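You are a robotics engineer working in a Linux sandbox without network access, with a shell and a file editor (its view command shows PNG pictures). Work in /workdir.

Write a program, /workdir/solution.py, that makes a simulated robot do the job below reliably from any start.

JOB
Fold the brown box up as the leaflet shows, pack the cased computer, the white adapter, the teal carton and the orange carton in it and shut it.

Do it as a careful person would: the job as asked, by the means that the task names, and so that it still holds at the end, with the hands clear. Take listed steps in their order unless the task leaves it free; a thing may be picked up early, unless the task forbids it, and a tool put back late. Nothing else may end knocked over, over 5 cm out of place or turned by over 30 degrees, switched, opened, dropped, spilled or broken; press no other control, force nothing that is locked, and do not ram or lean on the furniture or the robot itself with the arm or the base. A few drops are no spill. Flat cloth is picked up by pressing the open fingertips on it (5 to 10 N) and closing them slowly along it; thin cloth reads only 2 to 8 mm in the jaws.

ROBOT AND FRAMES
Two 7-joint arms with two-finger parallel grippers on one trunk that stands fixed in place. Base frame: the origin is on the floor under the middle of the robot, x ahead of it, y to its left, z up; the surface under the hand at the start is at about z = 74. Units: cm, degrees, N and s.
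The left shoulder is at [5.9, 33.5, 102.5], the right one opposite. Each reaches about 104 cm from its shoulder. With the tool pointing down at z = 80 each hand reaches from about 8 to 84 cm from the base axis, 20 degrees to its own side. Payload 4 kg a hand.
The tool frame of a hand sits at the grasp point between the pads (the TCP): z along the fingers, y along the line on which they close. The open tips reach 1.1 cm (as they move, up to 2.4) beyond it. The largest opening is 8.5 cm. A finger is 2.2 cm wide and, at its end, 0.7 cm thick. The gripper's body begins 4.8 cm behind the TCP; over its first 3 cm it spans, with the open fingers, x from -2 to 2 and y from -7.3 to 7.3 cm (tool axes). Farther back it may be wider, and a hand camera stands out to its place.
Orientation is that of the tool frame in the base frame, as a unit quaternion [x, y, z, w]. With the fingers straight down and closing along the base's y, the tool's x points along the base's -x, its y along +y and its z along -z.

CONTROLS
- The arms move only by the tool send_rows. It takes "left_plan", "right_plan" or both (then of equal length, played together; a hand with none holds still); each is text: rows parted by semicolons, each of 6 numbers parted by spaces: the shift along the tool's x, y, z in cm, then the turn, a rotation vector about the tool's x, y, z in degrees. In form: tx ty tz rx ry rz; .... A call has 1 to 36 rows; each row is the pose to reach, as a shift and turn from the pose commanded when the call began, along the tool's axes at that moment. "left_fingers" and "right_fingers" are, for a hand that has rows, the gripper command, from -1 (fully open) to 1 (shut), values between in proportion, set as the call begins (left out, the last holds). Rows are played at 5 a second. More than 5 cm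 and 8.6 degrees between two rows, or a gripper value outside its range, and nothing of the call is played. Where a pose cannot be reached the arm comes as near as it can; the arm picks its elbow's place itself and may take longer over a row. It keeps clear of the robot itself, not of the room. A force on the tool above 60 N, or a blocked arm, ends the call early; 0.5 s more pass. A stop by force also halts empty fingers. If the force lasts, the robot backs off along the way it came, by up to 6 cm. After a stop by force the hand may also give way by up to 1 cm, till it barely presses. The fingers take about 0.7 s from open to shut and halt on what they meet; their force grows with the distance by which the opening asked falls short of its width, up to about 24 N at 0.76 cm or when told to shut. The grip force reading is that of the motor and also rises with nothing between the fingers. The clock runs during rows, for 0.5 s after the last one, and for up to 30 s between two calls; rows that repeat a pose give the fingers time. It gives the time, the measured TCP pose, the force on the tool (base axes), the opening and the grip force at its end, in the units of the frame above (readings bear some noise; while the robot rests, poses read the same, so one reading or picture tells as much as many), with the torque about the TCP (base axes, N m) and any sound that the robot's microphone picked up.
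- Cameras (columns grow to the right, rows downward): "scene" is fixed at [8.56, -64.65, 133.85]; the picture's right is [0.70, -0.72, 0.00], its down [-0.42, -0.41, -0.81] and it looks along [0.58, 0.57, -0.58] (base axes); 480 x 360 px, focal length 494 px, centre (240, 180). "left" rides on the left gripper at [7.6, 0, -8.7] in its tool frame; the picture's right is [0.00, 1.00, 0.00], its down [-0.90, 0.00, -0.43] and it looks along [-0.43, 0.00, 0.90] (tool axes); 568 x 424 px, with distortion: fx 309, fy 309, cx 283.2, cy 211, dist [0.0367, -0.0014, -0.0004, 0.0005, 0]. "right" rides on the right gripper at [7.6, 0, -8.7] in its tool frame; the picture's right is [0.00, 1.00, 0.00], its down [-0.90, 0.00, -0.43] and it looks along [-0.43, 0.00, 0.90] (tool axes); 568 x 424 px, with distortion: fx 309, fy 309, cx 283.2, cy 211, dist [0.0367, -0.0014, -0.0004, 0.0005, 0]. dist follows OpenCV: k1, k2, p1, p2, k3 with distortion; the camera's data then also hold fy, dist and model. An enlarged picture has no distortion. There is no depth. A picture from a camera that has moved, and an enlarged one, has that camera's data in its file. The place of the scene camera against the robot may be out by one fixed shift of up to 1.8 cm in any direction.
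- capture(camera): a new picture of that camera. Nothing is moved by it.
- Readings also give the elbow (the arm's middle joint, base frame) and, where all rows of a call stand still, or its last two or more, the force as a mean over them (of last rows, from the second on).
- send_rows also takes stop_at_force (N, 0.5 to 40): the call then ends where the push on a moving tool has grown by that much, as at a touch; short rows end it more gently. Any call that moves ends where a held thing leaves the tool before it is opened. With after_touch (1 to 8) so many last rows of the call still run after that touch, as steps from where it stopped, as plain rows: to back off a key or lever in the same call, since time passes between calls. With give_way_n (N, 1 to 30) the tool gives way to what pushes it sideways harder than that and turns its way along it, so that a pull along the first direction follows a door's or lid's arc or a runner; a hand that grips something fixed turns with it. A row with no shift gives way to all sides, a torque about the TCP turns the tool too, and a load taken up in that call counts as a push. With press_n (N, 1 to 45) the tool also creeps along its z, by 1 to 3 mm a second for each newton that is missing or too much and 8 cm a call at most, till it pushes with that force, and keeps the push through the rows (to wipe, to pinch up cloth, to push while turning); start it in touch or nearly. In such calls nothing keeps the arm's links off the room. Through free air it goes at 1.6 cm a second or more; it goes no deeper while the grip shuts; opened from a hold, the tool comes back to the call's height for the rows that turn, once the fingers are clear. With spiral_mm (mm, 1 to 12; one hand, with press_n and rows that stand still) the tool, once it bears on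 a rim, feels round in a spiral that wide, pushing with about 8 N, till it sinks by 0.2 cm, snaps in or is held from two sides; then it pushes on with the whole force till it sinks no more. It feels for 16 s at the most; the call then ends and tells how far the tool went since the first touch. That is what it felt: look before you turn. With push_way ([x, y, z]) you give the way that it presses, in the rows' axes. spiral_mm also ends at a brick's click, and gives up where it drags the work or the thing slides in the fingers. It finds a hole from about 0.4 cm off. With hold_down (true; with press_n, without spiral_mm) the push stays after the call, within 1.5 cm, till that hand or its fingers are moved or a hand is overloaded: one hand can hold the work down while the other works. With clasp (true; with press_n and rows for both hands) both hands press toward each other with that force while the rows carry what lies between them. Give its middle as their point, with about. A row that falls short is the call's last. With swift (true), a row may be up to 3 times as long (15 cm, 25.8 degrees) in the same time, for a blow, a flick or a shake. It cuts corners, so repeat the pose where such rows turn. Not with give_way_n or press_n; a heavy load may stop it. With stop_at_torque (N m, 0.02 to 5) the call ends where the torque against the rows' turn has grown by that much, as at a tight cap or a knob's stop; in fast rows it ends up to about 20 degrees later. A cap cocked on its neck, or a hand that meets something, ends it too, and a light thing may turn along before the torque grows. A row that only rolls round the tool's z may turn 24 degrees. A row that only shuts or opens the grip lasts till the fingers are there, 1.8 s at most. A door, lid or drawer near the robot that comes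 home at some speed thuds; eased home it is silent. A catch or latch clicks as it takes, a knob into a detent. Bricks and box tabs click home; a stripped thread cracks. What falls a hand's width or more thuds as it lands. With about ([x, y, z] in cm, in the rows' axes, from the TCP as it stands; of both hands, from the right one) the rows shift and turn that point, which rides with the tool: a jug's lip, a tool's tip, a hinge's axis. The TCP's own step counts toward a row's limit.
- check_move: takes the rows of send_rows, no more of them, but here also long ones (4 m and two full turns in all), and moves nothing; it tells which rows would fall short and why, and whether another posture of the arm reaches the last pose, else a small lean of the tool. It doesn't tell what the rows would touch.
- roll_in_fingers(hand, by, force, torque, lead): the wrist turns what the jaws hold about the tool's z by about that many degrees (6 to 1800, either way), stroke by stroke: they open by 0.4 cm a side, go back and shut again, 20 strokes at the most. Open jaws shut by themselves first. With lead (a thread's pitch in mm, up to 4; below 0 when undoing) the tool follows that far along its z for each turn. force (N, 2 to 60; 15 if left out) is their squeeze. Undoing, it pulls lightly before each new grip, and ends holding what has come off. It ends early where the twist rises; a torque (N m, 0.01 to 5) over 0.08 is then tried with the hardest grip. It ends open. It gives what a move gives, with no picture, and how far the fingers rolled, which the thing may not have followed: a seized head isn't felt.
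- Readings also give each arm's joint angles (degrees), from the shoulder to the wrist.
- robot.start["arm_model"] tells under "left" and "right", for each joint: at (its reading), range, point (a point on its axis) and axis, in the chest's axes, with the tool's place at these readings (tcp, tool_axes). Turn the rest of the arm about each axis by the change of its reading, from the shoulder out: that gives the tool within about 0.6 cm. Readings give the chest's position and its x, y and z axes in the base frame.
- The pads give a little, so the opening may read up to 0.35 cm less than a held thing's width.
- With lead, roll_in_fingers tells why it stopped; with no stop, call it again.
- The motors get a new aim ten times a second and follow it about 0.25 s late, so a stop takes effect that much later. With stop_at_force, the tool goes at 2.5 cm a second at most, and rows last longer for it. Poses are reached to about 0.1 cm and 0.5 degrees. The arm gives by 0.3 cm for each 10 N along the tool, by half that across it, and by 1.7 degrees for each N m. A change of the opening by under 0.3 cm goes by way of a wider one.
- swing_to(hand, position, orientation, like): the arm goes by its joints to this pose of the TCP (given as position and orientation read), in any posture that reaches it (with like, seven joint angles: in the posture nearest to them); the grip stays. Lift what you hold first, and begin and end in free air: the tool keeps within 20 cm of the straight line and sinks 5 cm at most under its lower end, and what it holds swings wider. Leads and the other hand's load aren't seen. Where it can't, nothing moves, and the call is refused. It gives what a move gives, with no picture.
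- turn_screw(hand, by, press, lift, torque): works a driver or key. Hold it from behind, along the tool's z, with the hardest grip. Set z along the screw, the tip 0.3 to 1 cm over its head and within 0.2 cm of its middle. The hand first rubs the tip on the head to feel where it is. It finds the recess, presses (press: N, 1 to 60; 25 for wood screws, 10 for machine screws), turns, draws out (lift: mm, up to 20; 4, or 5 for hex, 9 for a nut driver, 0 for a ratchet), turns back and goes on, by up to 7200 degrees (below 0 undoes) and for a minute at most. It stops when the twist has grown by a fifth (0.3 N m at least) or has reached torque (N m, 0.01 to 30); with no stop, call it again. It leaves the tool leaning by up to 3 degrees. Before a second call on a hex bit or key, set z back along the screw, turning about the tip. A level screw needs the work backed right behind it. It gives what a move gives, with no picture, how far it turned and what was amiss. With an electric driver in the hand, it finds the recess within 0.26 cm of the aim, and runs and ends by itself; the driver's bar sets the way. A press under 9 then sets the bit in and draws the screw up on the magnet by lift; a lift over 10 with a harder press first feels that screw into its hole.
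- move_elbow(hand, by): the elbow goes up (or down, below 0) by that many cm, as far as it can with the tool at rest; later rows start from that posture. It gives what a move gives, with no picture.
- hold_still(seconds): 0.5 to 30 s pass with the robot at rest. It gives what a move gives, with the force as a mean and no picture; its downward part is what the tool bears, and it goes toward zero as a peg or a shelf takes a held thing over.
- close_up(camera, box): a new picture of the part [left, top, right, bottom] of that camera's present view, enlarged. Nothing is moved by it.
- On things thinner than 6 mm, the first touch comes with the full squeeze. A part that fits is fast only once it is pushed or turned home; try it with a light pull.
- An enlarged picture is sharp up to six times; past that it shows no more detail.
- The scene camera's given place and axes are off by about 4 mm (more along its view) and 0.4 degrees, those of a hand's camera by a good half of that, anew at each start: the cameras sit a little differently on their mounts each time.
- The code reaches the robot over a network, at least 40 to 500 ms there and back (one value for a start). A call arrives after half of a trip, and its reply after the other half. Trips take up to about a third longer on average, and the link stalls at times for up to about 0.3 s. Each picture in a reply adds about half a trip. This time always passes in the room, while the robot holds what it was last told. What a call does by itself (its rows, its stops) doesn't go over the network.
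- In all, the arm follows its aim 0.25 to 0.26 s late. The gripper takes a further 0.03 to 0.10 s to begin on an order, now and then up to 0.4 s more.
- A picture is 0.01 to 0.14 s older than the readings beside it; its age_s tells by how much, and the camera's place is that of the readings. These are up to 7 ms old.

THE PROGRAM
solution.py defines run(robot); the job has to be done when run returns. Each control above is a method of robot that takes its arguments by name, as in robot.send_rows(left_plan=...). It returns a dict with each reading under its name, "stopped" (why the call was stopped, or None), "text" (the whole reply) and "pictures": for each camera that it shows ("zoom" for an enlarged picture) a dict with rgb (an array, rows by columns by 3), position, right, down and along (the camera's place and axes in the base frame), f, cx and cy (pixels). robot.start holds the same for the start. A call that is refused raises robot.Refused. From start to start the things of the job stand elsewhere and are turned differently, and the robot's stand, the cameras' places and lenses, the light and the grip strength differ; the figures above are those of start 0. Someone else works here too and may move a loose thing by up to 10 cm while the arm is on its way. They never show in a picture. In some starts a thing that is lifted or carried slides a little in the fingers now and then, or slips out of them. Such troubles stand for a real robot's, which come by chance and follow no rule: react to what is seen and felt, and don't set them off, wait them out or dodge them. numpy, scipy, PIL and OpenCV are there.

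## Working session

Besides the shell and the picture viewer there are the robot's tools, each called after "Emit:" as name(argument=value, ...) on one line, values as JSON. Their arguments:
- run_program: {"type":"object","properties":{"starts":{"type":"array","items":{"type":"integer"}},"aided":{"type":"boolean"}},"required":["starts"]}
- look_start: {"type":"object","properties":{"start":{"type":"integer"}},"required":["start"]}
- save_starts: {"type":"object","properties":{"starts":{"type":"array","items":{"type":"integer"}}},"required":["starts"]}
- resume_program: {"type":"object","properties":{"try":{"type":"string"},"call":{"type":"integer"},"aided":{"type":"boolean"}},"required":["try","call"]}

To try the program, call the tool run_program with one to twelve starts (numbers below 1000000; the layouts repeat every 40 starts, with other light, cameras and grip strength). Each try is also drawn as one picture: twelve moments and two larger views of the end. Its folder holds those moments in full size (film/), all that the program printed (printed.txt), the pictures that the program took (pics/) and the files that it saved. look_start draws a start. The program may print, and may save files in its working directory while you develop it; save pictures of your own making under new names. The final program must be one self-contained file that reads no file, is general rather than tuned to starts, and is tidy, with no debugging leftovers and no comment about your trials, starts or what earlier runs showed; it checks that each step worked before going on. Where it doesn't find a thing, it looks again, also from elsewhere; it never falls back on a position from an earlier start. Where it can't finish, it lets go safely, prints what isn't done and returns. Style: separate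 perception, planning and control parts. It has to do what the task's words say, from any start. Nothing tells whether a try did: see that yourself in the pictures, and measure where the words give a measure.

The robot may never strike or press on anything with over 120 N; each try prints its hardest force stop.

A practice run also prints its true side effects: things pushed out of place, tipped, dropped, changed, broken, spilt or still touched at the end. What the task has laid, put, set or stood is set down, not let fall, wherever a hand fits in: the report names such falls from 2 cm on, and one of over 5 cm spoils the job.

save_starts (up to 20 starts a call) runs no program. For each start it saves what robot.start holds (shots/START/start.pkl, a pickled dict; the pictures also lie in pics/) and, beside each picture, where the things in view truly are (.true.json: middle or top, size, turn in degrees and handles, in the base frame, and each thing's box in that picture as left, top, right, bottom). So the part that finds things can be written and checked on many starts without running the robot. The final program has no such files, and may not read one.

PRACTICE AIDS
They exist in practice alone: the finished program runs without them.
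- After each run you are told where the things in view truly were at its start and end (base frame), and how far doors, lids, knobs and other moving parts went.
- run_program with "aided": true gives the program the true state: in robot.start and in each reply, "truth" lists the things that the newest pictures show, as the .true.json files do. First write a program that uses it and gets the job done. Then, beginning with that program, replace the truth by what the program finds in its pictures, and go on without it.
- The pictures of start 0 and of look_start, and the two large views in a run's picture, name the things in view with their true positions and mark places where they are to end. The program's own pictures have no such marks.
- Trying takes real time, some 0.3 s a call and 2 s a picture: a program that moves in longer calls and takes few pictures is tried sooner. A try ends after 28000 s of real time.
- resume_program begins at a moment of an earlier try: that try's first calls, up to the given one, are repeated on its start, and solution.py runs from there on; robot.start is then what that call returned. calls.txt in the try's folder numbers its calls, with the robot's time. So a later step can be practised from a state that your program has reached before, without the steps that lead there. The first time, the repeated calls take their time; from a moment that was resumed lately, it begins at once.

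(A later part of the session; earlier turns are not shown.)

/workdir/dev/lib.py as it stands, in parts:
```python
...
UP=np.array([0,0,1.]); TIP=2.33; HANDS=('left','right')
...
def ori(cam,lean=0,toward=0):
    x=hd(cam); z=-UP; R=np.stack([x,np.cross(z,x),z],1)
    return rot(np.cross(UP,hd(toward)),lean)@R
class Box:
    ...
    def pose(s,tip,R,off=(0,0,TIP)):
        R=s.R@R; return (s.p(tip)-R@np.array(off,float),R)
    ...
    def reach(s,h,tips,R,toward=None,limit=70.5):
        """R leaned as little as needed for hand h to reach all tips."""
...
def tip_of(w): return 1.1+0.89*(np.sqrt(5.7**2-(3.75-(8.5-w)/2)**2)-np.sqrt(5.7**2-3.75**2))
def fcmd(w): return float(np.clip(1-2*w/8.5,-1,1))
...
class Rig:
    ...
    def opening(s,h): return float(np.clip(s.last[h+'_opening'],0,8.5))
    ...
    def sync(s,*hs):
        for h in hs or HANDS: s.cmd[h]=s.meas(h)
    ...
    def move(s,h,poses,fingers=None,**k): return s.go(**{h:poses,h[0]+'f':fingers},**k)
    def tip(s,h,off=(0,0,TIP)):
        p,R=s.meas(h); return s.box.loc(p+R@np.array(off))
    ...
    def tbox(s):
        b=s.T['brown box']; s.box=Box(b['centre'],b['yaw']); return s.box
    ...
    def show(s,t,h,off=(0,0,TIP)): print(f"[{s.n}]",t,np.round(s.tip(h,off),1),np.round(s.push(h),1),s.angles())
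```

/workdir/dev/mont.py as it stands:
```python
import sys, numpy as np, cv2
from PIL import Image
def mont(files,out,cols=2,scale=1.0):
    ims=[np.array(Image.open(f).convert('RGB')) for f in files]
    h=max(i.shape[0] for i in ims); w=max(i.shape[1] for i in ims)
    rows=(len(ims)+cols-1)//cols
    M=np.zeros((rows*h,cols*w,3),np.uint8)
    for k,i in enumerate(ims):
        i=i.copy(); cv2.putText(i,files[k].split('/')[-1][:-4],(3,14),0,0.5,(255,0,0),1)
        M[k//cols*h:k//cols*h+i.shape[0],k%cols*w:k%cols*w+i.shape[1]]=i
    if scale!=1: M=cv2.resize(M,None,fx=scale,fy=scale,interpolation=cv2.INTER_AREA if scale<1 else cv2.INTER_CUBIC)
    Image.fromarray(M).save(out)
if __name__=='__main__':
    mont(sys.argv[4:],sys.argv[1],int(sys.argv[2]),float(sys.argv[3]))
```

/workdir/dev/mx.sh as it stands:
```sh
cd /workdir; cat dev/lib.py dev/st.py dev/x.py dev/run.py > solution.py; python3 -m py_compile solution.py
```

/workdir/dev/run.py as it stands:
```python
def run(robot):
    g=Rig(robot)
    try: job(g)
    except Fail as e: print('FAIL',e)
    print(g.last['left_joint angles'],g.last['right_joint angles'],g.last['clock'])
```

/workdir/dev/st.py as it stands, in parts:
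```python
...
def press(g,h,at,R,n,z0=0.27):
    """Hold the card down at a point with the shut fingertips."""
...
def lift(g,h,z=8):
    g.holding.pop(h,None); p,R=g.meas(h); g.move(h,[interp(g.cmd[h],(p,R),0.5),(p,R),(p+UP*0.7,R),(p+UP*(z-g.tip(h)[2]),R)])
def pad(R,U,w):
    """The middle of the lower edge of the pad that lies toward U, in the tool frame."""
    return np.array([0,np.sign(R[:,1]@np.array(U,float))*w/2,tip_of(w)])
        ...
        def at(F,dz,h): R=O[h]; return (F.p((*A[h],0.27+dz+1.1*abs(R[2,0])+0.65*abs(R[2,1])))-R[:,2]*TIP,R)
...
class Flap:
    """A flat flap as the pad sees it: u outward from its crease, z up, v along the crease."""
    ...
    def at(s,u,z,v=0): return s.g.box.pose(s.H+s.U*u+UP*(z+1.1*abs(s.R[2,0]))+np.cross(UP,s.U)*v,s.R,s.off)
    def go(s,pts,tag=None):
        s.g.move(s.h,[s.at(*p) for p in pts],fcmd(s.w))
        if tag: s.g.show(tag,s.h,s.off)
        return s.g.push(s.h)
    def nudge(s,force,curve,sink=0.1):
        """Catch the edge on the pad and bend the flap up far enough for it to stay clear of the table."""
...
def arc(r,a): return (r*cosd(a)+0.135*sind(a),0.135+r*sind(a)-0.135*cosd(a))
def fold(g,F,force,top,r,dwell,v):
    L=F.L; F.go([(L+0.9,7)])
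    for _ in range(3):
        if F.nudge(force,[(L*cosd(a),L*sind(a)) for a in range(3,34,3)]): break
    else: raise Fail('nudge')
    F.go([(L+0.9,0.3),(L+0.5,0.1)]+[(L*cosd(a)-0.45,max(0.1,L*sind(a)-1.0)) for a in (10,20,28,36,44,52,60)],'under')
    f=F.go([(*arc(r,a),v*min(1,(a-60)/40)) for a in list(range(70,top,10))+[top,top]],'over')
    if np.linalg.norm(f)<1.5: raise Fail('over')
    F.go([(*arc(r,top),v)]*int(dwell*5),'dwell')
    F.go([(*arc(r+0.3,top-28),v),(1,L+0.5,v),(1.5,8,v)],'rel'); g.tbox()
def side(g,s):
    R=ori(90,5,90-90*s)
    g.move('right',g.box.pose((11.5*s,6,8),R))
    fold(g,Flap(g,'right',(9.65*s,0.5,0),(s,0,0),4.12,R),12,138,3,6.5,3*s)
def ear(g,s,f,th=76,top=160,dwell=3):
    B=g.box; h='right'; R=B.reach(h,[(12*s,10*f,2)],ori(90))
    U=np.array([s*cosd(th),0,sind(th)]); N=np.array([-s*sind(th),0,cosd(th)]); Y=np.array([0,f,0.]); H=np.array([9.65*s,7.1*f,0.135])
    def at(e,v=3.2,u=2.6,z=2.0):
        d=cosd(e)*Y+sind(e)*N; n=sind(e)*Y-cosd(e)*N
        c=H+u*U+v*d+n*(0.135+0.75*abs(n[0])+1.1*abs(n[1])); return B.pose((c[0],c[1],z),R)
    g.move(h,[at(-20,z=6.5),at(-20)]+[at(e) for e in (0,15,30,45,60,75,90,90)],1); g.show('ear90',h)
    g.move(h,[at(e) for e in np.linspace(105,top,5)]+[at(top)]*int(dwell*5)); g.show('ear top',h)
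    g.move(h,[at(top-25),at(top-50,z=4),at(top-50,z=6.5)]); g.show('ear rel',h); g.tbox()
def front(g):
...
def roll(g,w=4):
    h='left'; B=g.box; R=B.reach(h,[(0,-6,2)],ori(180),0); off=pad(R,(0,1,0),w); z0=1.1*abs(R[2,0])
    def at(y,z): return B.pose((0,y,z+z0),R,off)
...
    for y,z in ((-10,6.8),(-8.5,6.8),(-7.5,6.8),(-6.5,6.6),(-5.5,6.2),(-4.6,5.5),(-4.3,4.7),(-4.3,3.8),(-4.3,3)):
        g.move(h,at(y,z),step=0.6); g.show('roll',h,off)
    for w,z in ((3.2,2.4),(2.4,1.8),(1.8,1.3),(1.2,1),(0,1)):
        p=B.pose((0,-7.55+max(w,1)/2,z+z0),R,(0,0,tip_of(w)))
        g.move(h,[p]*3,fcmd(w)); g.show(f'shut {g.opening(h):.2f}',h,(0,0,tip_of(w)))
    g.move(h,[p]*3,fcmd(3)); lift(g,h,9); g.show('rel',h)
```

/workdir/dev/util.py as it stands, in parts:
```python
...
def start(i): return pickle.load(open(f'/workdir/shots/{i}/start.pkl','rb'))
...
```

Emit:
resume_program(try="runs/023_start27", call=53, aided=true)

```text
start 27: the program ran to its end; ended at 201 s after 41 calls; force stops 0; side effects: none; picture: runs/024_start27/film.png
truly, at the start (base frame, cm): brown box middle [50.8, -18.1, 74.1], turned 177.0 degrees; cased computer middle [45.3, 10.6, 75.3], turned 16.0 degrees; brown box inside top [50.8, -18.3, 74.3], turned 177.0 degrees; white adapter middle [73.0, 17.8, 75.2], turned 124.0 degrees; teal carton middle [61.2, 8.2, 75.2], turned 102.0 degrees; orange carton middle [51.7, 2.2, 75.1], turned 65.0 degrees; brown box back wall middle [50.3, -27.6, 74.1], turned to -0.0 degrees (shut 90.0, open 0.0); brown box right back ear middle [38.6, -26.9, 74.1], turned to 0.0 degrees (shut 90.0, open 0.0); brown box lid middle [49.8, -36.5, 74.1], turned to 0.0 degrees (shut 90.0, open 0.0); brown box right side middle [39.1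, -17.5, 74.1], turned to 0.0 degrees (shut 90.0, open 0.0); brown box right lid wing middle [39.0, -36.2, 74.1], turned to 0.0 degrees (shut 90.0, open 0.0); brown box left back ear middle [62.0, -28.2, 74.1], turned to 0.0 degrees (shut 90.0, open 0.0); brown box left side middle [62.5, -18.8, 74.1], turned to 0.0 degrees (shut 90.0, open 0.0); brown box left lid wing middle [60.5, -37.4, 74.1], turned to 0.0 degrees (shut 90.0, open 0.0); brown box front wall middle [51.4, -8.7, 74.1], turned to -0.0 degrees (shut 90.0, open 0.0); brown box lid flap middle [49.3, -45.0, 74.1], turned to 0.0 degrees (shut 90.0, open 0.0)
truly, at the end (base frame, cm): brown box middle [45.9, -25.1, 74.1], turned 178.0 degrees; cased computer middle [45.3, 10.6, 75.3], turned 16.0 degrees; brown box inside top [45.9, -25.3, 74.3], turned 178.0 degrees; white adapter middle [73.0, 17.8, 75.2], turned 124.0 degrees; teal carton middle [61.2, 8.2, 75.2], turned 102.0 degrees; orange carton middle [51.7, 2.2, 75.1], turned 65.0 degrees; brown box inner wall middle [46.5, -12.3, 76.4], turned to 49.6 degrees (shut 90.0, open 0.0); brown box right back ear middle [37.4, -31.8, 76.9], turned to 89.3 degrees (shut 90.0, open 0.0); brown box front wall middle [46.3, -15.6, 74.2], turned to 0.9 degrees (shut 90.0, open 0.0); brown box right front ear middle [38.3, -17.7, 77.0], turned to 90.0 degrees (shut 90.0, open 0.0); brown box back wall middle [45.5, -34.6, 74.2], turned to 0.1 degrees (shut 90.0, open 0.0); brown box left front ear middle [54.4, -18.4, 77.1], turned to 91.4 degrees (shut 90.0, open 0.0); brown box wall top middle [46.4, -13.3, 74.4], turned to 21.3 degrees (shut 90.0, open 0.0); brown box left back ear middle [54.0, -32.5, 77.0], turned to 90.2 degrees (shut 90.0, open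 0.0); brown box right side middle [35.5, -24.7, 76.1], turned to 69.1 degrees (shut 90.0, open 0.0); brown box left side middle [56.4, -25.5, 76.0], turned to 65.6 degrees (shut 90.0, open 0.0)
truly, parts that move: brown box back wall turns from 90 (shut) to 0 (open) degrees: -0 at the start, -0 to 0.2 on the way, 0.1 at the end; brown box right back ear turns from 90 (shut) to 0 (open) degrees: 0 at the start, 0 to 158.5 on the way, 89.3 at the end; brown box lid turns from 90 (shut) to 0 (open) degrees: 0 at the start, -0.2 to 0.1 on the way, -0.1 at the end; brown box right side turns from 90 (shut) to 0 (open) degrees: 0 at the start, 0 to 132 on the way, 69.1 at the end; brown box right lid wing turns from 90 (shut) to 0 (open) degrees: 0 at the start, 0 to 0.1 on the way, 0.1 at the end; brown box left back ear turns from 90 (shut) to 0 (open) degrees: 0 at the start, 0 to 159.8 on the way, 90.2 at the end; brown box left side turns from 90 (shut) to 0 (open) degrees: 0 at the start, 0 to 125.3 on the way, 65.6 at the end; brown box left lid wing turns from 90 (shut) to 0 (open) degrees: 0 at the start, 0 to 0.2 on the way, 0.1 at the end
[3] hold [0.9 3.8 0.4] [ 1.2  1.  24.4] RS69 LS66 RFE90 LFE91 RBE89 LBE90 box[45.7, -23.3, 74.1] 179.0 t0
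[5] push [  2. -16.   0.] [ 0.6 -4.3  1. ] 
[6] push [  2. -16.   0.] [  1.7 -10.    1.5] 
[7] nudge [  1.9 -12.9   5. ] [0.1 0.6 0.8] WT7 IW-2 box[45.8, -23.4, 74.1] 179.0 t0
[8] rel [  1.9 -17.1   4.8] [0.6 0.3 0.1] 
[9] push [  2.  -15.9   0. ] [ 1.1 -6.   1.6] 
[10] push [  2.  -15.9  -0. ] [  2.5 -11.1   2.1] 
[11] nudge [  2.  -13.2   4.9] [ 1.  -5.   1.3] FW15 WT39 IW13
[12] rel [  2.  -16.9   4.9] [ 0.4 -0.3  0.2] FW-0 WT14 IW-0
[14] down [ -0.2 -17.    1.4] [-0.1  1.  -0.4] 
[15] wall [ -0.2 -15.4   1.4] [  0.2 -14.2   3.9] box[45.8, -23.5, 74.1] 179.0 t0
[16] wall [ -0.7 -14.1   1.8] [ -0.8 -26.8   8.7] WT18 IW3 box[46.0, -24.7, 74.1] 178.0 t0
[17] wall [ -0.7 -12.6   3. ] [ -0.3 -24.5  13.4] WT30 IW9 box[45.9, -25.5, 74.1] 177.0 t0
[18] wall [-0.3 -9.4  3.8] [-1.6 -2.5  8.2] WT39 IW60
[19] wall [-0.3 -8.5  3.6] [-1.2 -4.5  2.1] FW2 IW73
[20] wall [-0.3 -7.7  3.6] [-1.7 -4.   1.9] FW7 WT41 IW84
[21] wall [-0.2 -7.2  3.6] [-1.  -4.7  1.2] FW10 IW89
[22] dwell [-0.2 -7.2  3.6] [-0.9 -4.   1.6] IW90 box[45.9, -25.5, 74.1] 178.0 t0
[23] rel [ -0.1 -14.4   9.2] [ 0.4  0.4 -0.4] FW1 WT21 IW50 box[45.9, -25.3, 74.1] 178.0 t0
[25] roll [ -0.  -10.    6.9] [ 0.8  0.6 -0.7] box[45.9, -25.2, 74.1] 178.0 t0
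[26] roll [ 0.  -8.5  7. ] [-0.   0.7  0.5] 
[27] roll [-0.  -7.5  6.9] [ 0.2 -0.4 -1. ] 
[28] roll [ 0.  -6.5  6.7] [-0.4  0.8 -0.1] 
[29] roll [-0.1 -5.5  6.3] [-0.4  0.4 -0.9] 
[30] roll [-0.1 -4.6  5.6] [-0.4  1.   0.7] 
[31] roll [-0.  -4.4  4.8] [ 0.8 -0.5 -0.4] 
  HAND GAP 32 1.0
[32] roll [-0.1 -4.4  3.9] [ 0.3 -0.3  0.7] 
  HAND GAP 33 0.5
[33] roll [-0.1 -4.3  3.1] [-0.7  0.7  0.1] 
  HAND GAP 34 0.0
[34] shut 3.22 [-0.  -6.1  2.5] [ 0.   0.1 -0.3] box[45.9, -25.1, 74.1] 178.0 t0
  HAND GAP 35 0.3
[35] shut 2.39 [ 0.  -6.4  1.8] [ 0.1 -0.4 -0.4] 
  HAND GAP 36 0.5
[36] shut 1.81 [-0.1 -6.7  1.4] [-0.1  0.1 -0.1] 
  HAND GAP 37 0.8
[37] shut 1.23 [-0.  -6.9  1.2] [ 0.2  0.1 -0. ] 
  HAND GAP 38 1.0
[38] shut 0.01 [-0.  -7.   1.1] [-0.3  0.  -0.2] 
  HAND GAP 40 0.8
[40] rel [-0.1 -7.2  9.1] [ 0.1 -0.1 -0.4] 
[43.1, 58.6, -23.8, 50.4, 20.9, 74.3, -59.9] [-54.6, 53.3, -65.2, 113.8, 29.7, 40.7, -22.1] 200.5
```

```bash
cd /workdir; python3 - <<'EOF'
import pickle
s=pickle.load(open('shots/0/start.pkl','rb'))
for h in ('left','right'): print(s['arm_model'][h]['range'])
s=open('dev/st.py').read()
i=s.index('def front(g)'); j=s.index('def roll(')
s=s[:i]+'''def front(g):
    h='left'; F=Flap(g,h,(0,-7.4,0),(0,-1,0),8.8,ori(180,5,-90)); F.go([(9.7,7)]); g.sync(h)
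    F.nudge(9,[(8.78,0.3),(8.75,0.7),(8.65,1.3),(8.45,2),(8.15,2.6),(7.75,3.2),(7.2,3.8),(6.5,4.3)],0)
    F.R=ori(180,27,-90); F.go([(9.7,3),(9.7,2),(9.7,2)]); g.sync(h)
    for p in ((9.4,0.3),(8.3,0.3),(7.9,1.2),(7.3,2),(6.4,2.4),(5.4,1.5),(4.6,0.5),(4.1,0.5)):
        g.move(h,F.at(*p),step=0.6); g.show('under',h,F.off)
    for a in (20,35,50,65,80,92):
        g.move(h,F.at(*arc(3.6,a)),step=0.5); g.show('wall',h,F.off)
    F.go([arc(3.6,92)]*15,'dwell')
    F.go([(2,3.6),(5,4),(9,6),(9,10)],'rel'); g.tbox()
'''+s[j:]
s=s.replace("g.move(h,[at(-14.5,12),at(-14.5,6.8)],fcmd(w))","g.move(h,[at(-14.5,12)]*3+[at(-14.5,7)]*2,fcmd(w)); g.sync(h)")
open('dev/st.py','w').write(s)
EOF
cat > dev/x.py <<'EOF'
def job(g):
    g.tbox(); RR=ori(90,30,90)
    press(g,'right',(0,2),RR,25)
    front(g); lift(g,'right',2); press(g,'right',(0,4.5),RR,20); roll(g); lift(g,'right')
EOF
sh dev/mx.sh
```

```text
[[-175.0, 175.0], [-126.0, 126.0], [-175.0, 175.0], [2.0, 145.0], [-175.0, 175.0], [-117.0, 117.0], [-175.0, 175.0]]
[[-175.0, 175.0], [-126.0, 126.0], [-175.0, 175.0], [2.0, 145.0], [-175.0, 175.0], [-117.0, 117.0], [-175.0, 175.0]]
```

Emit:
resume_program(try="runs/023_start27", call=53, aided=true)

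```text
start 27: the program ran to its end; ended at 216 s after 48 calls; force stops 0; side effects: none; picture: runs/025_start27/film.png
truly, at the start (base frame, cm): brown box middle [50.8, -18.1, 74.1], turned 177.0 degrees; cased computer middle [45.3, 10.6, 75.3], turned 16.0 degrees; brown box inside top [50.8, -18.3, 74.3], turned 177.0 degrees; white adapter middle [73.0, 17.8, 75.2], turned 124.0 degrees; teal carton middle [61.2, 8.2, 75.2], turned 102.0 degrees; orange carton middle [51.7, 2.2, 75.1], turned 65.0 degrees; brown box back wall middle [50.3, -27.6, 74.1], turned to -0.0 degrees (shut 90.0, open 0.0); brown box right back ear middle [38.6, -26.9, 74.1], turned to 0.0 degrees (shut 90.0, open 0.0); brown box lid middle [49.8, -36.5, 74.1], turned to 0.0 degrees (shut 90.0, open 0.0); brown box right side middle [39.1, -17.5, 74.1], turned to 0.0 degrees (shut 90.0, open 0.0); brown box right lid wing middle [39.0, -36.2, 74.1], turned to 0.0 degrees (shut 90.0, open 0.0); brown box left back ear middle [62.0, -28.2, 74.1], turned to 0.0 degrees (shut 90.0, open 0.0); brown box left side middle [62.5, -18.8, 74.1], turned to 0.0 degrees (shut 90.0, open 0.0); brown box left lid wing middle [60.5, -37.4, 74.1], turned to 0.0 degrees (shut 90.0, open 0.0); brown box front wall middle [51.4, -8.7, 74.1], turned to -0.0 degrees (shut 90.0, open 0.0); brown box lid flap middle [49.3, -45.0, 74.1], turned to 0.0 degrees (shut 90.0, open 0.0)
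truly, at the end (base frame, cm): brown box middle [45.8, -23.5, 74.1], turned 179.0 degrees; cased computer middle [45.3, 10.6, 75.3], turned 16.0 degrees; brown box inside top [45.8, -23.6, 74.3], turned 179.0 degrees; white adapter middle [73.0, 17.8, 75.2], turned 124.0 degrees; teal carton middle [61.2, 8.2, 75.2], turned 102.0 degrees; orange carton middle [51.7, 2.2, 75.1], turned 65.0 degrees; brown box inner wall middle [46.0, -12.8, 80.0], turned to 3.2 degrees (shut 90.0, open 0.0); brown box wall top middle [46.0, -13.5, 77.8], turned to 17.8 degrees (shut 90.0, open 0.0); brown box front wall middle [46.0, -14.8, 75.8], turned to 53.0 degrees (shut 90.0, open 0.0); brown box back wall middle [45.7, -32.9, 74.2], turned to 0.1 degrees (shut 90.0, open 0.0); brown box right back ear middle [37.5, -30.4, 76.9], turned to 89.2 degrees (shut 90.0, open 0.0); brown box left back ear middle [54.1, -30.7, 77.0], turned to 90.1 degrees (shut 90.0, open 0.0); brown box left front ear middle [54.1, -16.6, 77.1], turned to 91.4 degrees (shut 90.0, open 0.0); brown box right front ear middle [37.9, -16.3, 77.0], turned to 90.1 degrees (shut 90.0, open 0.0); brown box right side middle [35.4, -23.3, 76.1], turned to 68.5 degrees (shut 90.0, open 0.0); brown box left side middle [56.3, -23.6, 76.0], turned to 65.6 degrees (shut 90.0, open 0.0)
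truly, parts that move: brown box back wall turns from 90 (shut) to 0 (open) degrees: -0 at the start, -0 to 0.2 on the way, 0.1 at the end; brown box right back ear turns from 90 (shut) to 0 (open) degrees: 0 at the start, 0 to 89.4 on the way, 89.2 at the end; brown box lid turns from 90 (shut) to 0 (open) degrees: 0 at the start, -0.2 to 0 on the way, -0.2 at the end; brown box right side turns from 90 (shut) to 0 (open) degrees: 0 at the start, 0 to 69.1 on the way, 68.5 at the end; brown box right lid wing turns from 90 (shut) to 0 (open) degrees: 0 at the start, 0 to 0 on the way, 0 at the end; brown box left back ear turns from 90 (shut) to 0 (open) degrees: 0 at the start, 0 to 90.3 on the way, 90.1 at the end; brown box left side turns from 90 (shut) to 0 (open) degrees: 0 at the start, 0 to 65.6 on the way, 65.6 at the end; brown box left lid wing turns from 90 (shut) to 0 (open) degrees: 0 at the start, 0 to 0 on the way, 0 at the end
[3] hold [0.  1.8 0.8] [ 1.2  1.2 26. ] RS69 LS66 RFE90 LFE91 RBE89 LBE90 box[45.7, -23.3, 74.1] 179.0 t0
[5] push [ -0.1 -16.    0. ] [ 0.8 -4.7  3.2] 
[6] push [ -0.1 -16.    0. ] [  2.1 -12.2   3.8] 
[7] nudge [ -0.1 -12.9   4.3] [-0.1  0.4  0.1] WT13 box[45.8, -23.4, 74.1] 179.0 t0
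[8] rel [ -0.  -17.    4.1] [ 0.2 -0.1 -1. ] 
[10] under [ -0.  -16.6   0.4] [ 1.2 -0.5  1.2] 
[11] under [ -0.1 -15.6   0.5] [ 0.  -0.2 -0.1] 
[12] under [ -0.  -15.3   1.3] [-0.1 -2.6  0. ] FW2 WT18 IW4
[13] under [ -0.1 -14.7   2.1] [ 0.4 -3.7 -0.1] FW6 WT23 IW6
[14] under [ -0.1 -13.9   2.5] [ 0.4 -4.6  0.9] FW9 WT29 IW9
[15] under [ -0.1 -12.9   1.6] [-0.  -4.3 -0.1] FW10 WT31
[16] under [ -0.1 -12.1   0.6] [ 0.7 -5.1  1.2] IW10
[17] under [ -0.2 -11.7   0.7] [ 1.8 -7.   1.5] FW9 WT39 IW13
[18] wall [ -0.2 -11.5   1.3] [  0.8 -11.    0.9] FW15 IW10
[19] wall [ -0.2 -10.8   2.2] [ 0.3 -8.3  3. ] FW33 WT28 IW5 box[45.8, -23.5, 74.1] 179.0 t0
[20] wall [ -0.2 -10.1   2.9] [-0.9 -5.5 -0.5] FW46 WT19 IW3
[21] wall [-0.2 -9.3  3.4] [-1.9 -4.4  0.1] FW60
[22] wall [-0.2 -8.3  3.9] [-1.  -4.3  2.1] FW76
[23] wall [-0.1 -7.3  4. ] [-0.3 -3.3  1.6] RFE92 FW89
[24] dwell [-0.1 -7.3  4. ] [-0.7 -3.6  1.9] 
[25] rel [  0.  -16.1  10. ] [-0.5 -0.4 -0.3] RFE90 FW48
[29] hold [0.  4.4 0.8] [ 2.1  1.3 20.3] 
[31] roll [ -0.1 -10.    7.4] [ 1.5 -1.   5.5] FW53 WT33 IW10
[32] roll [-0.1 -8.5  7.3] [ 0.  -0.5  3.4] FW60
[33] roll [-0.1 -7.6  7.2] [-0.5 -1.3  3.3] FW64 WT29 IW8
[34] roll [-0.1 -6.5  7. ] [ 1.5 -1.4  3.8] FW70
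[35] roll [-0.1 -5.5  6.7] [-0.2 -0.4  3. ] FW76
[36] roll [-0.2 -4.6  6. ] [-1.1 -0.8  3.5] FW77 WT34 IW10
[37] roll [-0.1 -4.3  5.4] [-0.8 -1.3  7.4] IW9
[38] roll [-0.1 -4.2  5.1] [ 2.5 -3.2 14.8] FW83 WT28 IW3
[39] roll [-0.2 -4.3  4.1] [ 0.3 -2.2 11.9] FW89 WT14 IW1
[40] shut 4.31 [-0.2 -5.9  4. ] [ 2.2 -4.3 20.5] RFE110 LFE106 FW97 WT6 IW-2
[41] shut 4.26 [-0.2 -6.   3.9] [ 2.9 -1.8 25.9] RFE107 LFE104
[42] shut 4.35 [-0.2 -6.1  3.9] [ 3.  -1.  31.1] RFE100 LFE98 FW94 WT9
[43] shut 4.39 [-0.3 -6.4  3.9] [ 3.8 -3.  35. ] RFE90 LFE92 FW88 WT13 IW1
[44] shut 4.43 [-0.3 -6.6  3.9] [ 5.3 -4.4 36. ] FW86 WT15
  STOP 46 stopped in row 4 (left hand): the held thing left the tool; the commanded pose is now the measured one
[47] rel [-0.3 -7.1  9. ] [-0.9  0.5  1.2] FW53 WT18 IW3
[39.1, 58.3, -32.5, 54.7, 29.8, 74.1, -65.7] [-45.0, 43.0, -42.7, 111.5, -3.1, 39.0, -78.6] 216.2
```

```bash
cd /workdir; python3 - <<'EOF'
s=open('dev/st.py').read()
j=s.index('def roll(')
s=s[:j]+'''def roll(g,w=4):
    h='left'; B=g.box; R=B.reach(h,[(0,-6,2)],ori(180),0); off=pad(R,(0,1,0),w); z0=1.1*abs(R[2,0])
    def at(y,z): return B.pose((0,y,z+z0),R,off)
    g.move(h,[at(-16,11)]*3+[at(-16,5)]*3,fcmd(w)); g.sync(h)
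    for y,z in ((-11.5,5.3),(-9.5,6.6),(-8,7.1),(-6.8,7.1),(-5.7,6.7),(-4.9,5.9),(-4.4,4.9),(-4.2,3.9),(-4.3,3)):
        g.move(h,at(y,z),step=0.6); g.show('roll',h,off)
    for w,z in ((3.2,2.4),(2.4,1.8),(1.8,1.3),(1.2,1),(0,1)):
        p=B.pose((0,-7.55+max(w,1)/2,z+z0),R,(0,0,tip_of(w)))
        g.move(h,[p]*3,fcmd(w)); g.show(f'shut {g.opening(h):.2f}',h,(0,0,tip_of(w)))
    g.move(h,[p]*3,fcmd(3)); lift(g,h,9); g.show('rel',h)
'''
open('dev/st.py','w').write(s)
EOF
cat > dev/x.py <<'EOF'
def job(g):
    g.tbox(); RR=ori(90,30,90)
    press(g,'right',(0,4.5),RR,20); roll(g); lift(g,'right')
EOF
sh dev/mx.sh; sed -n '76,82p' runs/025_start27/calls.txt
```

```text
76 171.6 s send_rows
77 175.2 s send_rows
78 176.6 s send_rows
79 178.1 s send_rows
80 180.5 s send_rows
81 181.7 s send_rows
82 182.9 s send_rows
```

Emit:
resume_program(try="runs/025_start27", call=79, aided=true)

```text
start 27: the program ran to its end; ended at 212 s after 23 calls; force stops 0; side effects: none; picture: runs/026_start27/film.png
truly, at the start (base frame, cm): brown box middle [50.8, -18.1, 74.1], turned 177.0 degrees; cased computer middle [45.3, 10.6, 75.3], turned 16.0 degrees; brown box inside top [50.8, -18.3, 74.3], turned 177.0 degrees; white adapter middle [73.0, 17.8, 75.2], turned 124.0 degrees; teal carton middle [61.2, 8.2, 75.2], turned 102.0 degrees; orange carton middle [51.7, 2.2, 75.1], turned 65.0 degrees; brown box back wall middle [50.3, -27.6, 74.1], turned to -0.0 degrees (shut 90.0, open 0.0); brown box right back ear middle [38.6, -26.9, 74.1], turned to 0.0 degrees (shut 90.0, open 0.0); brown box lid middle [49.8, -36.5, 74.1], turned to 0.0 degrees (shut 90.0, open 0.0); brown box right side middle [39.1, -17.5, 74.1], turned to 0.0 degrees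 (shut 90.0, open 0.0); brown box right lid wing middle [39.0, -36.2, 74.1], turned to 0.0 degrees (shut 90.0, open 0.0); brown box left back ear middle [62.0, -28.2, 74.1], turned to 0.0 degrees (shut 90.0, open 0.0); brown box left side middle [62.5, -18.8, 74.1], turned to 0.0 degrees (shut 90.0, open 0.0); brown box left lid wing middle [60.5, -37.4, 74.1], turned to 0.0 degrees (shut 90.0, open 0.0); brown box front wall middle [51.4, -8.7, 74.1], turned to -0.0 degrees (shut 90.0, open 0.0); brown box lid flap middle [49.3, -45.0, 74.1], turned to 0.0 degrees (shut 90.0, open 0.0)
truly, at the end (base frame, cm): brown box middle [45.8, -23.5, 74.1], turned 179.0 degrees; cased computer middle [45.3, 10.6, 75.3], turned 16.0 degrees; brown box inside top [45.8, -23.6, 74.3], turned 179.0 degrees; white adapter middle [73.0, 17.8, 75.2], turned 124.0 degrees; teal carton middle [61.2, 8.2, 75.2], turned 102.0 degrees; orange carton middle [51.7, 2.2, 75.1], turned 65.0 degrees; brown box inner wall middle [46.0, -13.7, 80.2], turned to 3.8 degrees (shut 90.0, open 0.0); brown box wall top middle [46.0, -13.7, 77.9], turned to 29.5 degrees (shut 90.0, open 0.0); brown box front wall middle [46.0, -14.9, 75.9], turned to 55.9 degrees (shut 90.0, open 0.0); brown box back wall middle [45.7, -32.9, 74.2], turned to 0.1 degrees (shut 90.0, open 0.0); brown box right back ear middle [37.7, -30.4, 76.8], turned to 89.4 degrees (shut 90.0, open 0.0); brown box left back ear middle [53.8, -30.6, 76.8], turned to 90.2 degrees (shut 90.0, open 0.0); brown box left front ear middle [53.8, -16.6, 76.9], turned to 91.5 degrees (shut 90.0, open 0.0); brown box right front ear middle [38.2, -16.3, 76.8], turned to 90.2 degrees (shut 90.0, open 0.0); brown box right side middle [35.6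, -23.3, 76.1], turned to 73.2 degrees (shut 90.0, open 0.0); brown box left side middle [56.1, -23.6, 76.1], turned to 72.4 degrees (shut 90.0, open 0.0)
truly, parts that move: brown box back wall turns from 90 (shut) to 0 (open) degrees: -0 at the start, -0 to 0.2 on the way, 0.1 at the end; brown box right back ear turns from 90 (shut) to 0 (open) degrees: 0 at the start, 0 to 89.4 on the way, 89.4 at the end; brown box lid turns from 90 (shut) to 0 (open) degrees: 0 at the start, -0.2 to 0 on the way, -0.1 at the end; brown box right side turns from 90 (shut) to 0 (open) degrees: 0 at the start, 0 to 73.2 on the way, 73.2 at the end; brown box right lid wing turns from 90 (shut) to 0 (open) degrees: 0 at the start, 0 to 0 on the way, 0 at the end; brown box left back ear turns from 90 (shut) to 0 (open) degrees: 0 at the start, 0 to 90.3 on the way, 90.2 at the end; brown box left side turns from 90 (shut) to 0 (open) degrees: 0 at the start, 0 to 72.4 on the way, 72.4 at the end; brown box left lid wing turns from 90 (shut) to 0 (open) degrees: 0 at the start, 0 to 0 on the way, 0 at the end
[3] hold [0.  4.4 0.8] [ 1.4  1.6 18.6] RS69 LS66 RFE90 LFE92 RBE89 LBE90 FW48 WT18 IW3 box[45.8, -23.5, 74.1] 179.0 t0
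[5] roll [ -0.  -11.6   5.5] [ 1.4 -0.8  0.7] FW60 WT19
[6] roll [-0.1 -9.6  6.8] [ 0.7 -1.1  0.1] FW74
[7] roll [-0.  -8.1  7.3] [ 0.4 -0.8  1.9] FW83 WT22
[8] roll [-0.1 -7.1  7.3] [-0.3 -1.4  0.2] RFE94 LFE95 FW90 IW5
[9] roll [-0.  -5.8  6.9] [ 0.  -1.9  2.1] RFE107 LFE107 FW96 WT27 IW7
[10] roll [-0.  -5.   6.4] [ 0.2 -1.8  4.8] RFE115 LFE114 FW98 WT34 IW10
[11] roll [-0.  -4.2  5.7] [0.6 1.5 7.3] LS68 RFE124 LFE124 FW100 WT43 IW13
[12] roll [-0.1 -3.8  5.1] [ 0.9  2.4 10.4] LS70 RFE129 LFE128 WT48 box[45.8, -23.4, 74.1] 179.0 t0
[13] roll [-0.1 -4.2  3.7] [0.2 1.6 5.2] RFE122 LFE122 IW10
[14] shut 3.51 [-0.2 -6.   3.1] [ 0.  -1.4  7.3] WT43 IW9
[15] shut 3.38 [-0.2 -6.3  3. ] [ 1.  -2.1 13.9] RFE113 LFE113 FW94 WT45 IW13
[16] shut 3.37 [-0.2 -6.4  3. ] [ 1.9 -2.3 20.7] RFE110 LFE111 FW92 WT47
[17] shut 3.37 [-0.2 -6.6  2.9] [ 2.7 -1.  23.6] RFE107 LFE108 FW89 WT49 IW14
[18] shut 3.41 [-0.2 -6.7  2.9] [ 2.7 -0.8 23.5] RFE106 FW87 WT51
  STOP 19 stopped in row 3 (left hand): the held thing left the tool; the commanded pose is now the measured one
  STOP 21 stopped in row 5 (left hand): the held thing left the tool; the commanded pose is now the measured one
[22] rel [-0.2 -6.7  8.9] [-0.4 -0.4 -1.1] RS73 LS72 RFE90 LFE92 FW56 WT30 IW4 box[45.8, -23.5, 74.1] 179.0 t0
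[38.2, 58.3, -33.3, 55.3, 29.1, 72.7, -65.6] [-44.7, 43.0, -42.7, 111.4, -2.9, 39.0, -78.9] 211.7
```

```bash
cd /workdir; ls runs/026_start27/film | head -20; python3 dev/mont.py /tmp/m.png 3 0.8 $(ls runs/026_start27/film/* | sed -n '5,10p')
```

```text
00_135s.png
01_143s.png
02_143s.png
03_152s.png
04_161s.png
05_170s.png
06_170s.png
07_180s.png
08_190s.png
09_201s.png
10_201s.png
11_212s.png
```

View /workdir/runs/026_start27/film.png

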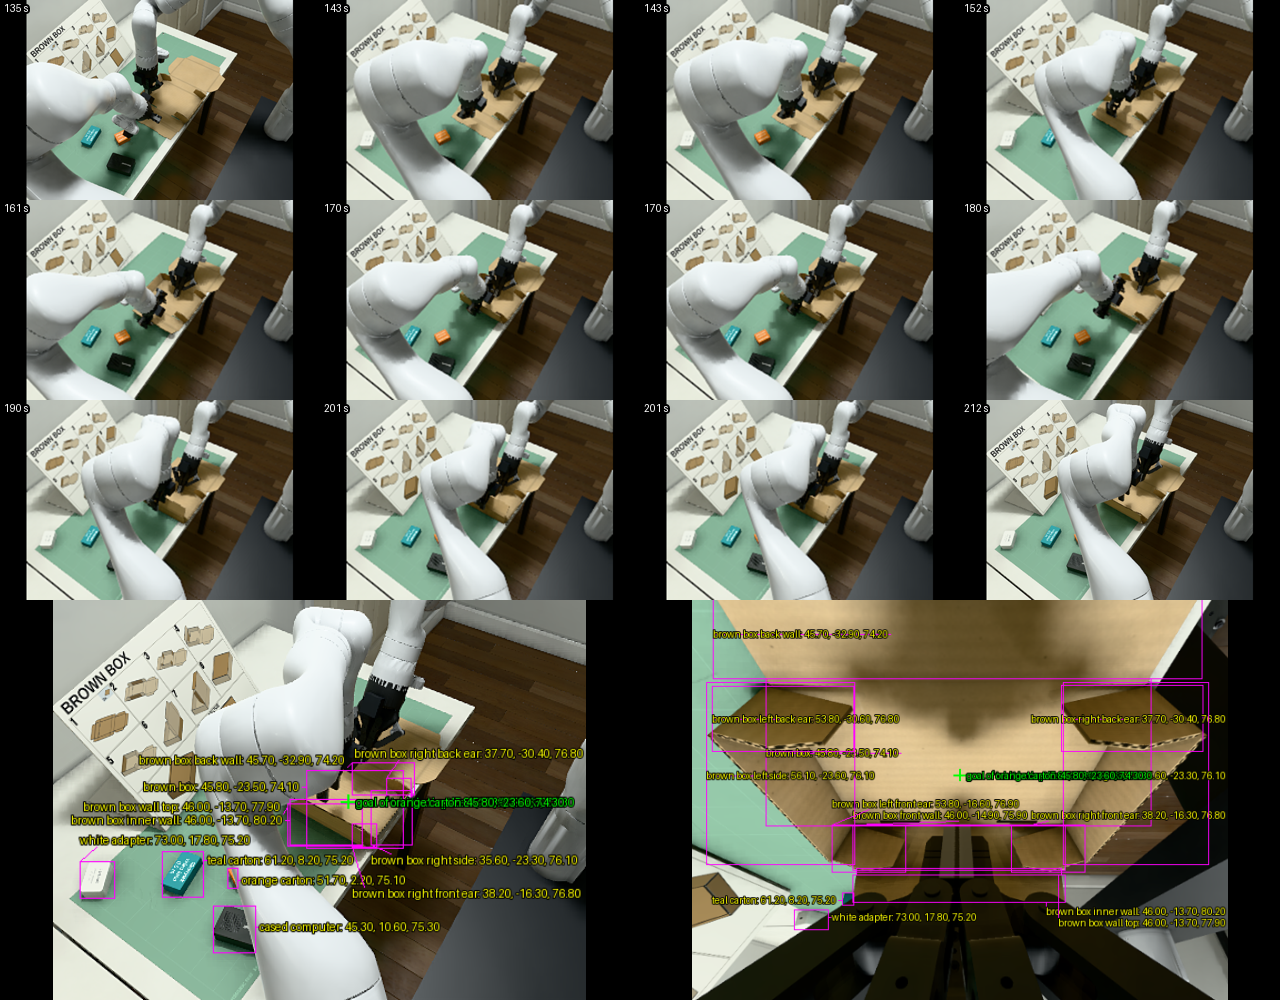

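```bash
cd /workdir; python3 - <<'EOF'
s=open('dev/st.py').read()
j=s.index('def roll(')
s=s[:j]+'''def roll(g):
    h='left'; B=g.box; R=B.reach(h,[(0,-4,2)],ori(180),0); z0=1.1*abs(R[2,0])
    def at(y,z): return B.pose((0,y,z+z0),R)
    g.move(h,[at(-16,11)]*3+[at(-16,5)]*3,1); g.sync(h)
    for y,z in ((-11.5,5.3),(-9.5,6.6),(-8,7.1),(-6.8,7.1),(-5.7,6.7),(-4.7,5.9),(-4.1,4.9),(-3.7,3.9),(-3.8,3),(-4.2,2.3)):
        g.move(h,at(y,z),step=0.6); g.show('roll',h)
    g.move(h,[at(y,z)]*20); g.show('dwell',h)
    g.move(h,[at(-3.7,3.5),at(-4.1,5),at(-5.7,7),at(-9,9),at(-13,11)]); g.show('rel',h); g.tbox()
def lock(g):
    h='left'; B=g.box
    def at(y,z,t,w):
        R=B.reach(h,[(0,-7,2)],ori(180,t,-90),0); return B.pose((0,y,z+1.1*abs(R[2,0])),R,pad(R,(0,-1,0),w))
    g.move(h,[at(-15,9,45,8.5)]+[at(-15,2.2,45,8.5)]*3,-1); g.sync(h)
    g.move(h,at(-7.55,2,45,8.5),step=1); g.show('up',h)
    for w,z,t in ((7,2,43),(5.8,2,40),(5,2,35),(4.3,1.8,27),(3.7,1.6,19),(3,1.4,11),(2.3,1.2,5),(1.6,1.1,0),(1,1.1,0),(0,1.1,0)):
        g.move(h,[at(-7.55,z,t,max(w,1))]*2,fcmd(w)); g.show(f'shut {w} {g.opening(h):.2f} {g.last["left_grasp_force"]}',h)
    g.move(h,[g.cmd[h]]*3,fcmd(3)); lift(g,h,9); g.show('rel',h)
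'''
open('dev/st.py','w').write(s)
EOF
sed -i 's/roll(g); lift/roll(g); lock(g); lift/' dev/x.py; sh dev/mx.sh
```

```text
(no output)
```

Emit:
resume_program(try="runs/025_start27", call=79, aided=true)

```text
start 27: the program ran to its end; ended at 227 s after 31 calls; force stops 0; side effects: kit box front is still touched; kit box inner is still touched; picture: runs/027_start27/film.png
truly, at the start (base frame, cm): brown box middle [50.8, -18.1, 74.1], turned 177.0 degrees; cased computer middle [45.3, 10.6, 75.3], turned 16.0 degrees; brown box inside top [50.8, -18.3, 74.3], turned 177.0 degrees; white adapter middle [73.0, 17.8, 75.2], turned 124.0 degrees; teal carton middle [61.2, 8.2, 75.2], turned 102.0 degrees; orange carton middle [51.7, 2.2, 75.1], turned 65.0 degrees; brown box back wall middle [50.3, -27.6, 74.1], turned to -0.0 degrees (shut 90.0, open 0.0); brown box right back ear middle [38.6, -26.9, 74.1], turned to 0.0 degrees (shut 90.0, open 0.0); brown box lid middle [49.8, -36.5, 74.1], turned to 0.0 degrees (shut 90.0, open 0.0); brown box right side middle [39.1, -17.5, 74.1], turned to 0.0 degrees (shut 90.0, open 0.0); brown box right lid wing middle [39.0, -36.2, 74.1], turned to 0.0 degrees (shut 90.0, open 0.0); brown box left back ear middle [62.0, -28.2, 74.1], turned to 0.0 degrees (shut 90.0, open 0.0); brown box left side middle [62.5, -18.8, 74.1], turned to 0.0 degrees (shut 90.0, open 0.0); brown box left lid wing middle [60.5, -37.4, 74.1], turned to 0.0 degrees (shut 90.0, open 0.0); brown box front wall middle [51.4, -8.7, 74.1], turned to -0.0 degrees (shut 90.0, open 0.0); brown box lid flap middle [49.3, -45.0, 74.1], turned to 0.0 degrees (shut 90.0, open 0.0)
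truly, at the end (base frame, cm): brown box middle [45.7, -22.4, 78.3], turned 179.0 degrees; cased computer middle [45.3, 10.6, 75.3], turned 16.0 degrees; brown box inside top [45.7, -22.7, 78.3], turned 179.0 degrees; white adapter middle [73.0, 17.8, 75.2], turned 124.0 degrees; teal carton middle [61.2, 8.2, 75.2], turned 102.0 degrees; orange carton middle [51.7, 2.2, 75.1], turned 65.0 degrees; brown box inner wall middle [45.8, -17.9, 85.2], turned to 10.1 degrees (shut 90.0, open 0.0); brown box wall top middle [45.8, -15.6, 85.3], turned to 87.1 degrees (shut 90.0, open 0.0); brown box front wall middle [45.8, -15.4, 83.2], turned to 61.9 degrees (shut 90.0, open 0.0); brown box right front ear middle [38.2, -17.2, 83.2], turned to 100.2 degrees (shut 90.0, open 0.0); brown box left front ear middle [53.6, -17.6, 83.3], turned to 102.4 degrees (shut 90.0, open 0.0); brown box back wall middle [45.5, -31.3, 75.1], turned to 15.6 degrees (shut 90.0, open 0.0); brown box right back ear middle [37.7, -29.8, 77.8], turned to 89.0 degrees (shut 90.0, open 0.0); brown box left back ear middle [53.5, -30.1, 77.9], turned to 89.8 degrees (shut 90.0, open 0.0); brown box right side middle [35.6, -23.0, 80.1], turned to 77.5 degrees (shut 90.0, open 0.0); brown box left side middle [55.9, -23.4, 80.1], turned to 73.5 degrees (shut 90.0, open 0.0)
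truly, parts that move: brown box back wall turns from 90 (shut) to 0 (open) degrees: -0 at the start, -0 to 28 on the way, 15.6 at the end; brown box right back ear turns from 90 (shut) to 0 (open) degrees: 0 at the start, 0 to 89.4 on the way, 89 at the end; brown box lid turns from 90 (shut) to 0 (open) degrees: 0 at the start, -0.1 to 4.8 on the way, 4.8 at the end; brown box right side turns from 90 (shut) to 0 (open) degrees: 0 at the start, 0 to 91.9 on the way, 77.5 at the end; brown box right lid wing turns from 90 (shut) to 0 (open) degrees: 0 at the start, 0 to 0 on the way, 0 at the end; brown box left back ear turns from 90 (shut) to 0 (open) degrees: 0 at the start, 0 to 90.2 on the way, 89.8 at the end; brown box left side turns from 90 (shut) to 0 (open) degrees: 0 at the start, 0 to 92.2 on the way, 73.5 at the end; brown box left lid wing turns from 90 (shut) to 0 (open) degrees: 0 at the start, 0 to 0 on the way, 0 at the end
[3] hold [0.  4.4 0.8] [ 1.4  1.6 18.6] RS69 LS66 RFE90 LFE92 RBE89 LBE90 FW48 WT18 IW3 box[45.8, -23.5, 74.1] 179.0 t0
[5] roll [ -0.1 -11.6   5.5] [-0.1 -2.2  0.6] FW60
[6] roll [-0.  -9.7  6.8] [-0.8 -1.3  0. ] FW73 WT20
[7] roll [-0.  -8.1  7.3] [ 0.2 -0.7  1.4] FW82 WT22
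[8] roll [-0.1 -7.   7.3] [-2.1 -1.7  1.9] RFE94 LFE95 FW89 IW5
[9] roll [-0.  -5.9  7. ] [ 0.4 -1.7  1.3] RFE106 LFE106 FW96 WT25
[10] roll [-0.1 -4.9  6.3] [-1.1 -2.5  1.5] RFE122 LFE118 FW100 WT34 IW9
[11] roll [-0.  -4.   5.5] [-0.6 -1.4  5.7] RFE144 LFE139 FW104 WT43 IW12
[12] roll [-0.1 -3.6  4.6] [ 0.1 -0.1  5.9] RS67 RFE152 LFE152 FW107 WT57
[13] roll [-0.1 -3.5  4.1] [ 1.3  0.4 10.2] RFE160 LFE160 WT66
[14] roll [-0.  -3.9  3.1] [-0.8  3.   4.9] RS64 LS64 RFE168 LFE168 WT96 box[45.8, -23.4, 74.1] 179.0 t0
[15] dwell [-0.1 -3.9  3. ] [-0.9  2.7  5.9] WT100 IW10
[16] rel [ -0.1 -13.2  11.2] [ 0.2 -0.3  0.5] RFE100 LFE100 FW61 WT56 IW3
[18] up [ 0.  -3.8  4.2] [-0.3 -2.5  0.9] FW82
[19] shut 7 7.07 1.0 [ 0.  -4.5  3.8] [-0.5 -2.5  0.3] FW84 WT51
[20] shut 5.8 5.86 3.8 [ 0.  -5.1  3.5] [-1.  -4.2 -0.3] WT54
[21] shut 5 5.25 11.4 [-0.  -5.6  3. ] [-0.5 -8.4  0.2] FW71 WT75 IW6 box[45.8, -23.5, 74.1] 179.0 t0
[22] shut 4.3 4.77 18.6 [-0.  -5.9  2.6] [-0.2 -7.3  2.9] RS70 LS69 RFE110 LFE112 FW65 WT86 IW9
[23] shut 3.7 4.70 33.7 [-0.  -5.8  2.4] [ 0.8 -4.2  5.5] RS75 LS74 RFE120 LFE123 FW70 WT89
[24] shut 3 4.65 33.6 [ 0.  -5.6  2.2] [-2.1  3.3  5.2] RS81 LS80 RFE132 LFE136 FW76
[25] shut 2.3 4.65 34.2 [-0.  -5.6  2. ] [-1.8  6.9  5.3] RS87 LS87 RFE142 LFE146 FW80 IW11
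[26] shut 1.6 4.66 34.1 [ 0.  -5.8  1.9] [-2.1  8.2  3.9] RS92 LS92 RFE147 LFE152 FW82 WT90 box[45.8, -23.3, 74.1] 179.0 t0
[27] shut 1 4.66 33.8 [ 0.1 -5.9  1.9] [-1.1 10.5  3.8] box[45.8, -23.2, 74.1] 179.0 t0
[28] shut 0 4.66 34.5 [ 0.1 -6.   1.8] [-1.7 10.2  3.8] box[45.8, -23.1, 74.1] 179.0 t0
[30] rel [ 0.2 -5.6  8.5] [ -4.3   6.8 -10.4] RS78 LS74 RFE101 LFE104 FW40 WT102 IW13 BW28 box[45.7, -23.6, 77.6] 180.0 t28
[39.3, 56.6, -28.6, 57.3, 23.7, 68.8, -62.6] [-44.6, 42.5, -42.3, 111.7, -4.0, 39.0, -78.1] 226.7
```

```bash
cd /workdir; python3 - <<'EOF'
s=open('dev/st.py').read()
s=s.replace("12,138,3,6.5,3*s)","12,178,3,5,3*s)")
s=s.replace("F.go([(*arc(r+0.3,top-28),v),(1,L+0.5,v),(1.5,8,v)],'rel')","F.go([(*arc(r+0.2,a),v) for a in (150,125,100)]+[(1,L+0.5,v),(1.5,8,v)],'rel')")
s=s.replace("(p+UP*(z-g.tip(h)[2]),R)])","(p+UP*(z-g.tip(h)[2]),R)]+[(p+UP*(z-g.tip(h)[2]),R)]); g.sync(h)")
s=s.replace("def ear(g,s,f,th=76,top=160,dwell=3)","def ear(g,s,f,th=88,top=158,dwell=3)")
j=s.index('def lock(')
s=s[:j]+'''def lock(g):
    h='left'; B=g.box
    def at(y,z,t,w):
        R=B.reach(h,[(0,-7,2)],ori(180,t,-90),0); return B.pose((0,y,z+1.1*abs(R[2,0])),R,pad(R,(0,-1,0),w))
    g.move(h,[at(-15,9,45,4.5)]+[at(-15,2.6,45,4.5)]*3,fcmd(4.5)); g.sync(h)
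    g.move(h,at(-7.55,2.5,45,4.5),step=1); g.show('up',h)
    for w,z,t in ((4.5,2.4,37),(4.5,2.3,29),(4.1,2,18),(3.5,1.7,10),(2.6,1.4,4),(1.7,1.2,0),(1,1.2,0),(0,1.2,0)):
        g.move(h,[at(-7.55,z,t,max(w,1))]*2,fcmd(w)); g.show(f'shut {w} {g.opening(h):.2f} {g.last["left_grasp_force"]}',h)
    g.move(h,[g.cmd[h]]*3,fcmd(5.5)); lift(g,h,9); g.show('rel',h)
'''
s=s.replace("for y,z in ((-11.5,5.3),(-9.5,6.6),(-8,7.1),(-6.8,7.1),(-5.7,6.7),(-4.7,5.9),(-4.1,4.9),(-3.7,3.9),(-3.8,3),(-4.2,2.3)):","g.move(h,[at(-11.5,5.3),at(-9.5,6.6),at(-8,7.1)],step=1)\n    for y,z in ((-6.8,7.1),(-5.7,6.7),(-4.7,5.9),(-4.1,4.9),(-3.7,3.9),(-3.8,3),(-4.2,2.3)):")
s=s.replace("""    for p in ((9.4,0.3),(8.3,0.3),(7.9,1.2),(7.3,2),(6.4,2.4),(5.4,1.5),(4.6,0.5),(4.1,0.5)):
        g.move(h,F.at(*p),step=0.6); g.show('under',h,F.off)
    for a in (20,35,50,65,80,92):
        g.move(h,F.at(*arc(3.6,a)),step=0.5); g.show('wall',h,F.off)
""","""    g.move(h,[F.at(*p) for p in ((9.4,0.3),(8.3,0.3),(7.9,1.2),(7.3,2),(6.4,2.4),(5.4,1.5),(4.6,0.5),(4.2,0.5))],step=0.6); g.show('under',h,F.off)
    g.move(h,[F.at(*arc(r,a)) for r,a in ((3.9,20),(3.7,35),(3.5,50),(3.4,65),(3.3,80),(3.3,92))],step=0.5); g.show('wall',h,F.off)
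""").replace("F.go([arc(3.6,92)]*15","F.go([arc(3.3,92)]*15")
open('dev/st.py','w').write(s)
EOF
cat > dev/x.py <<'EOF'
def job(g):
    g.tbox(); g.holding['left']=g.cmd['left']
    RL=g.box.reach('left',[(0,-2,0)],ori(-90,32,-90))
    side(g,1)
    g.move('right',[g.box.pose((x,y,8),ori(90)) for x,y in ((8,6),(-8,6))])
    side(g,-1)
    lift(g,'left'); press(g,'left',(0,-14),RL,18)
    for s,f in ((-1,1),(1,1),(1,-1),(-1,-1)): ear(g,s,f)
    lift(g,'left'); RR=ori(90,30,90)
    g.go(left=g.box.pose((0,-15,9),ori(180,10,-60)),right=g.box.pose((0,4,8),RR))
    press(g,'right',(0,2),RR,25)
    front(g); lift(g,'right',2); press(g,'right',(0,4.5),RR,20); roll(g); lock(g); lift(g,'right')
EOF
sh dev/mx.sh
```

```text
(no output)
```

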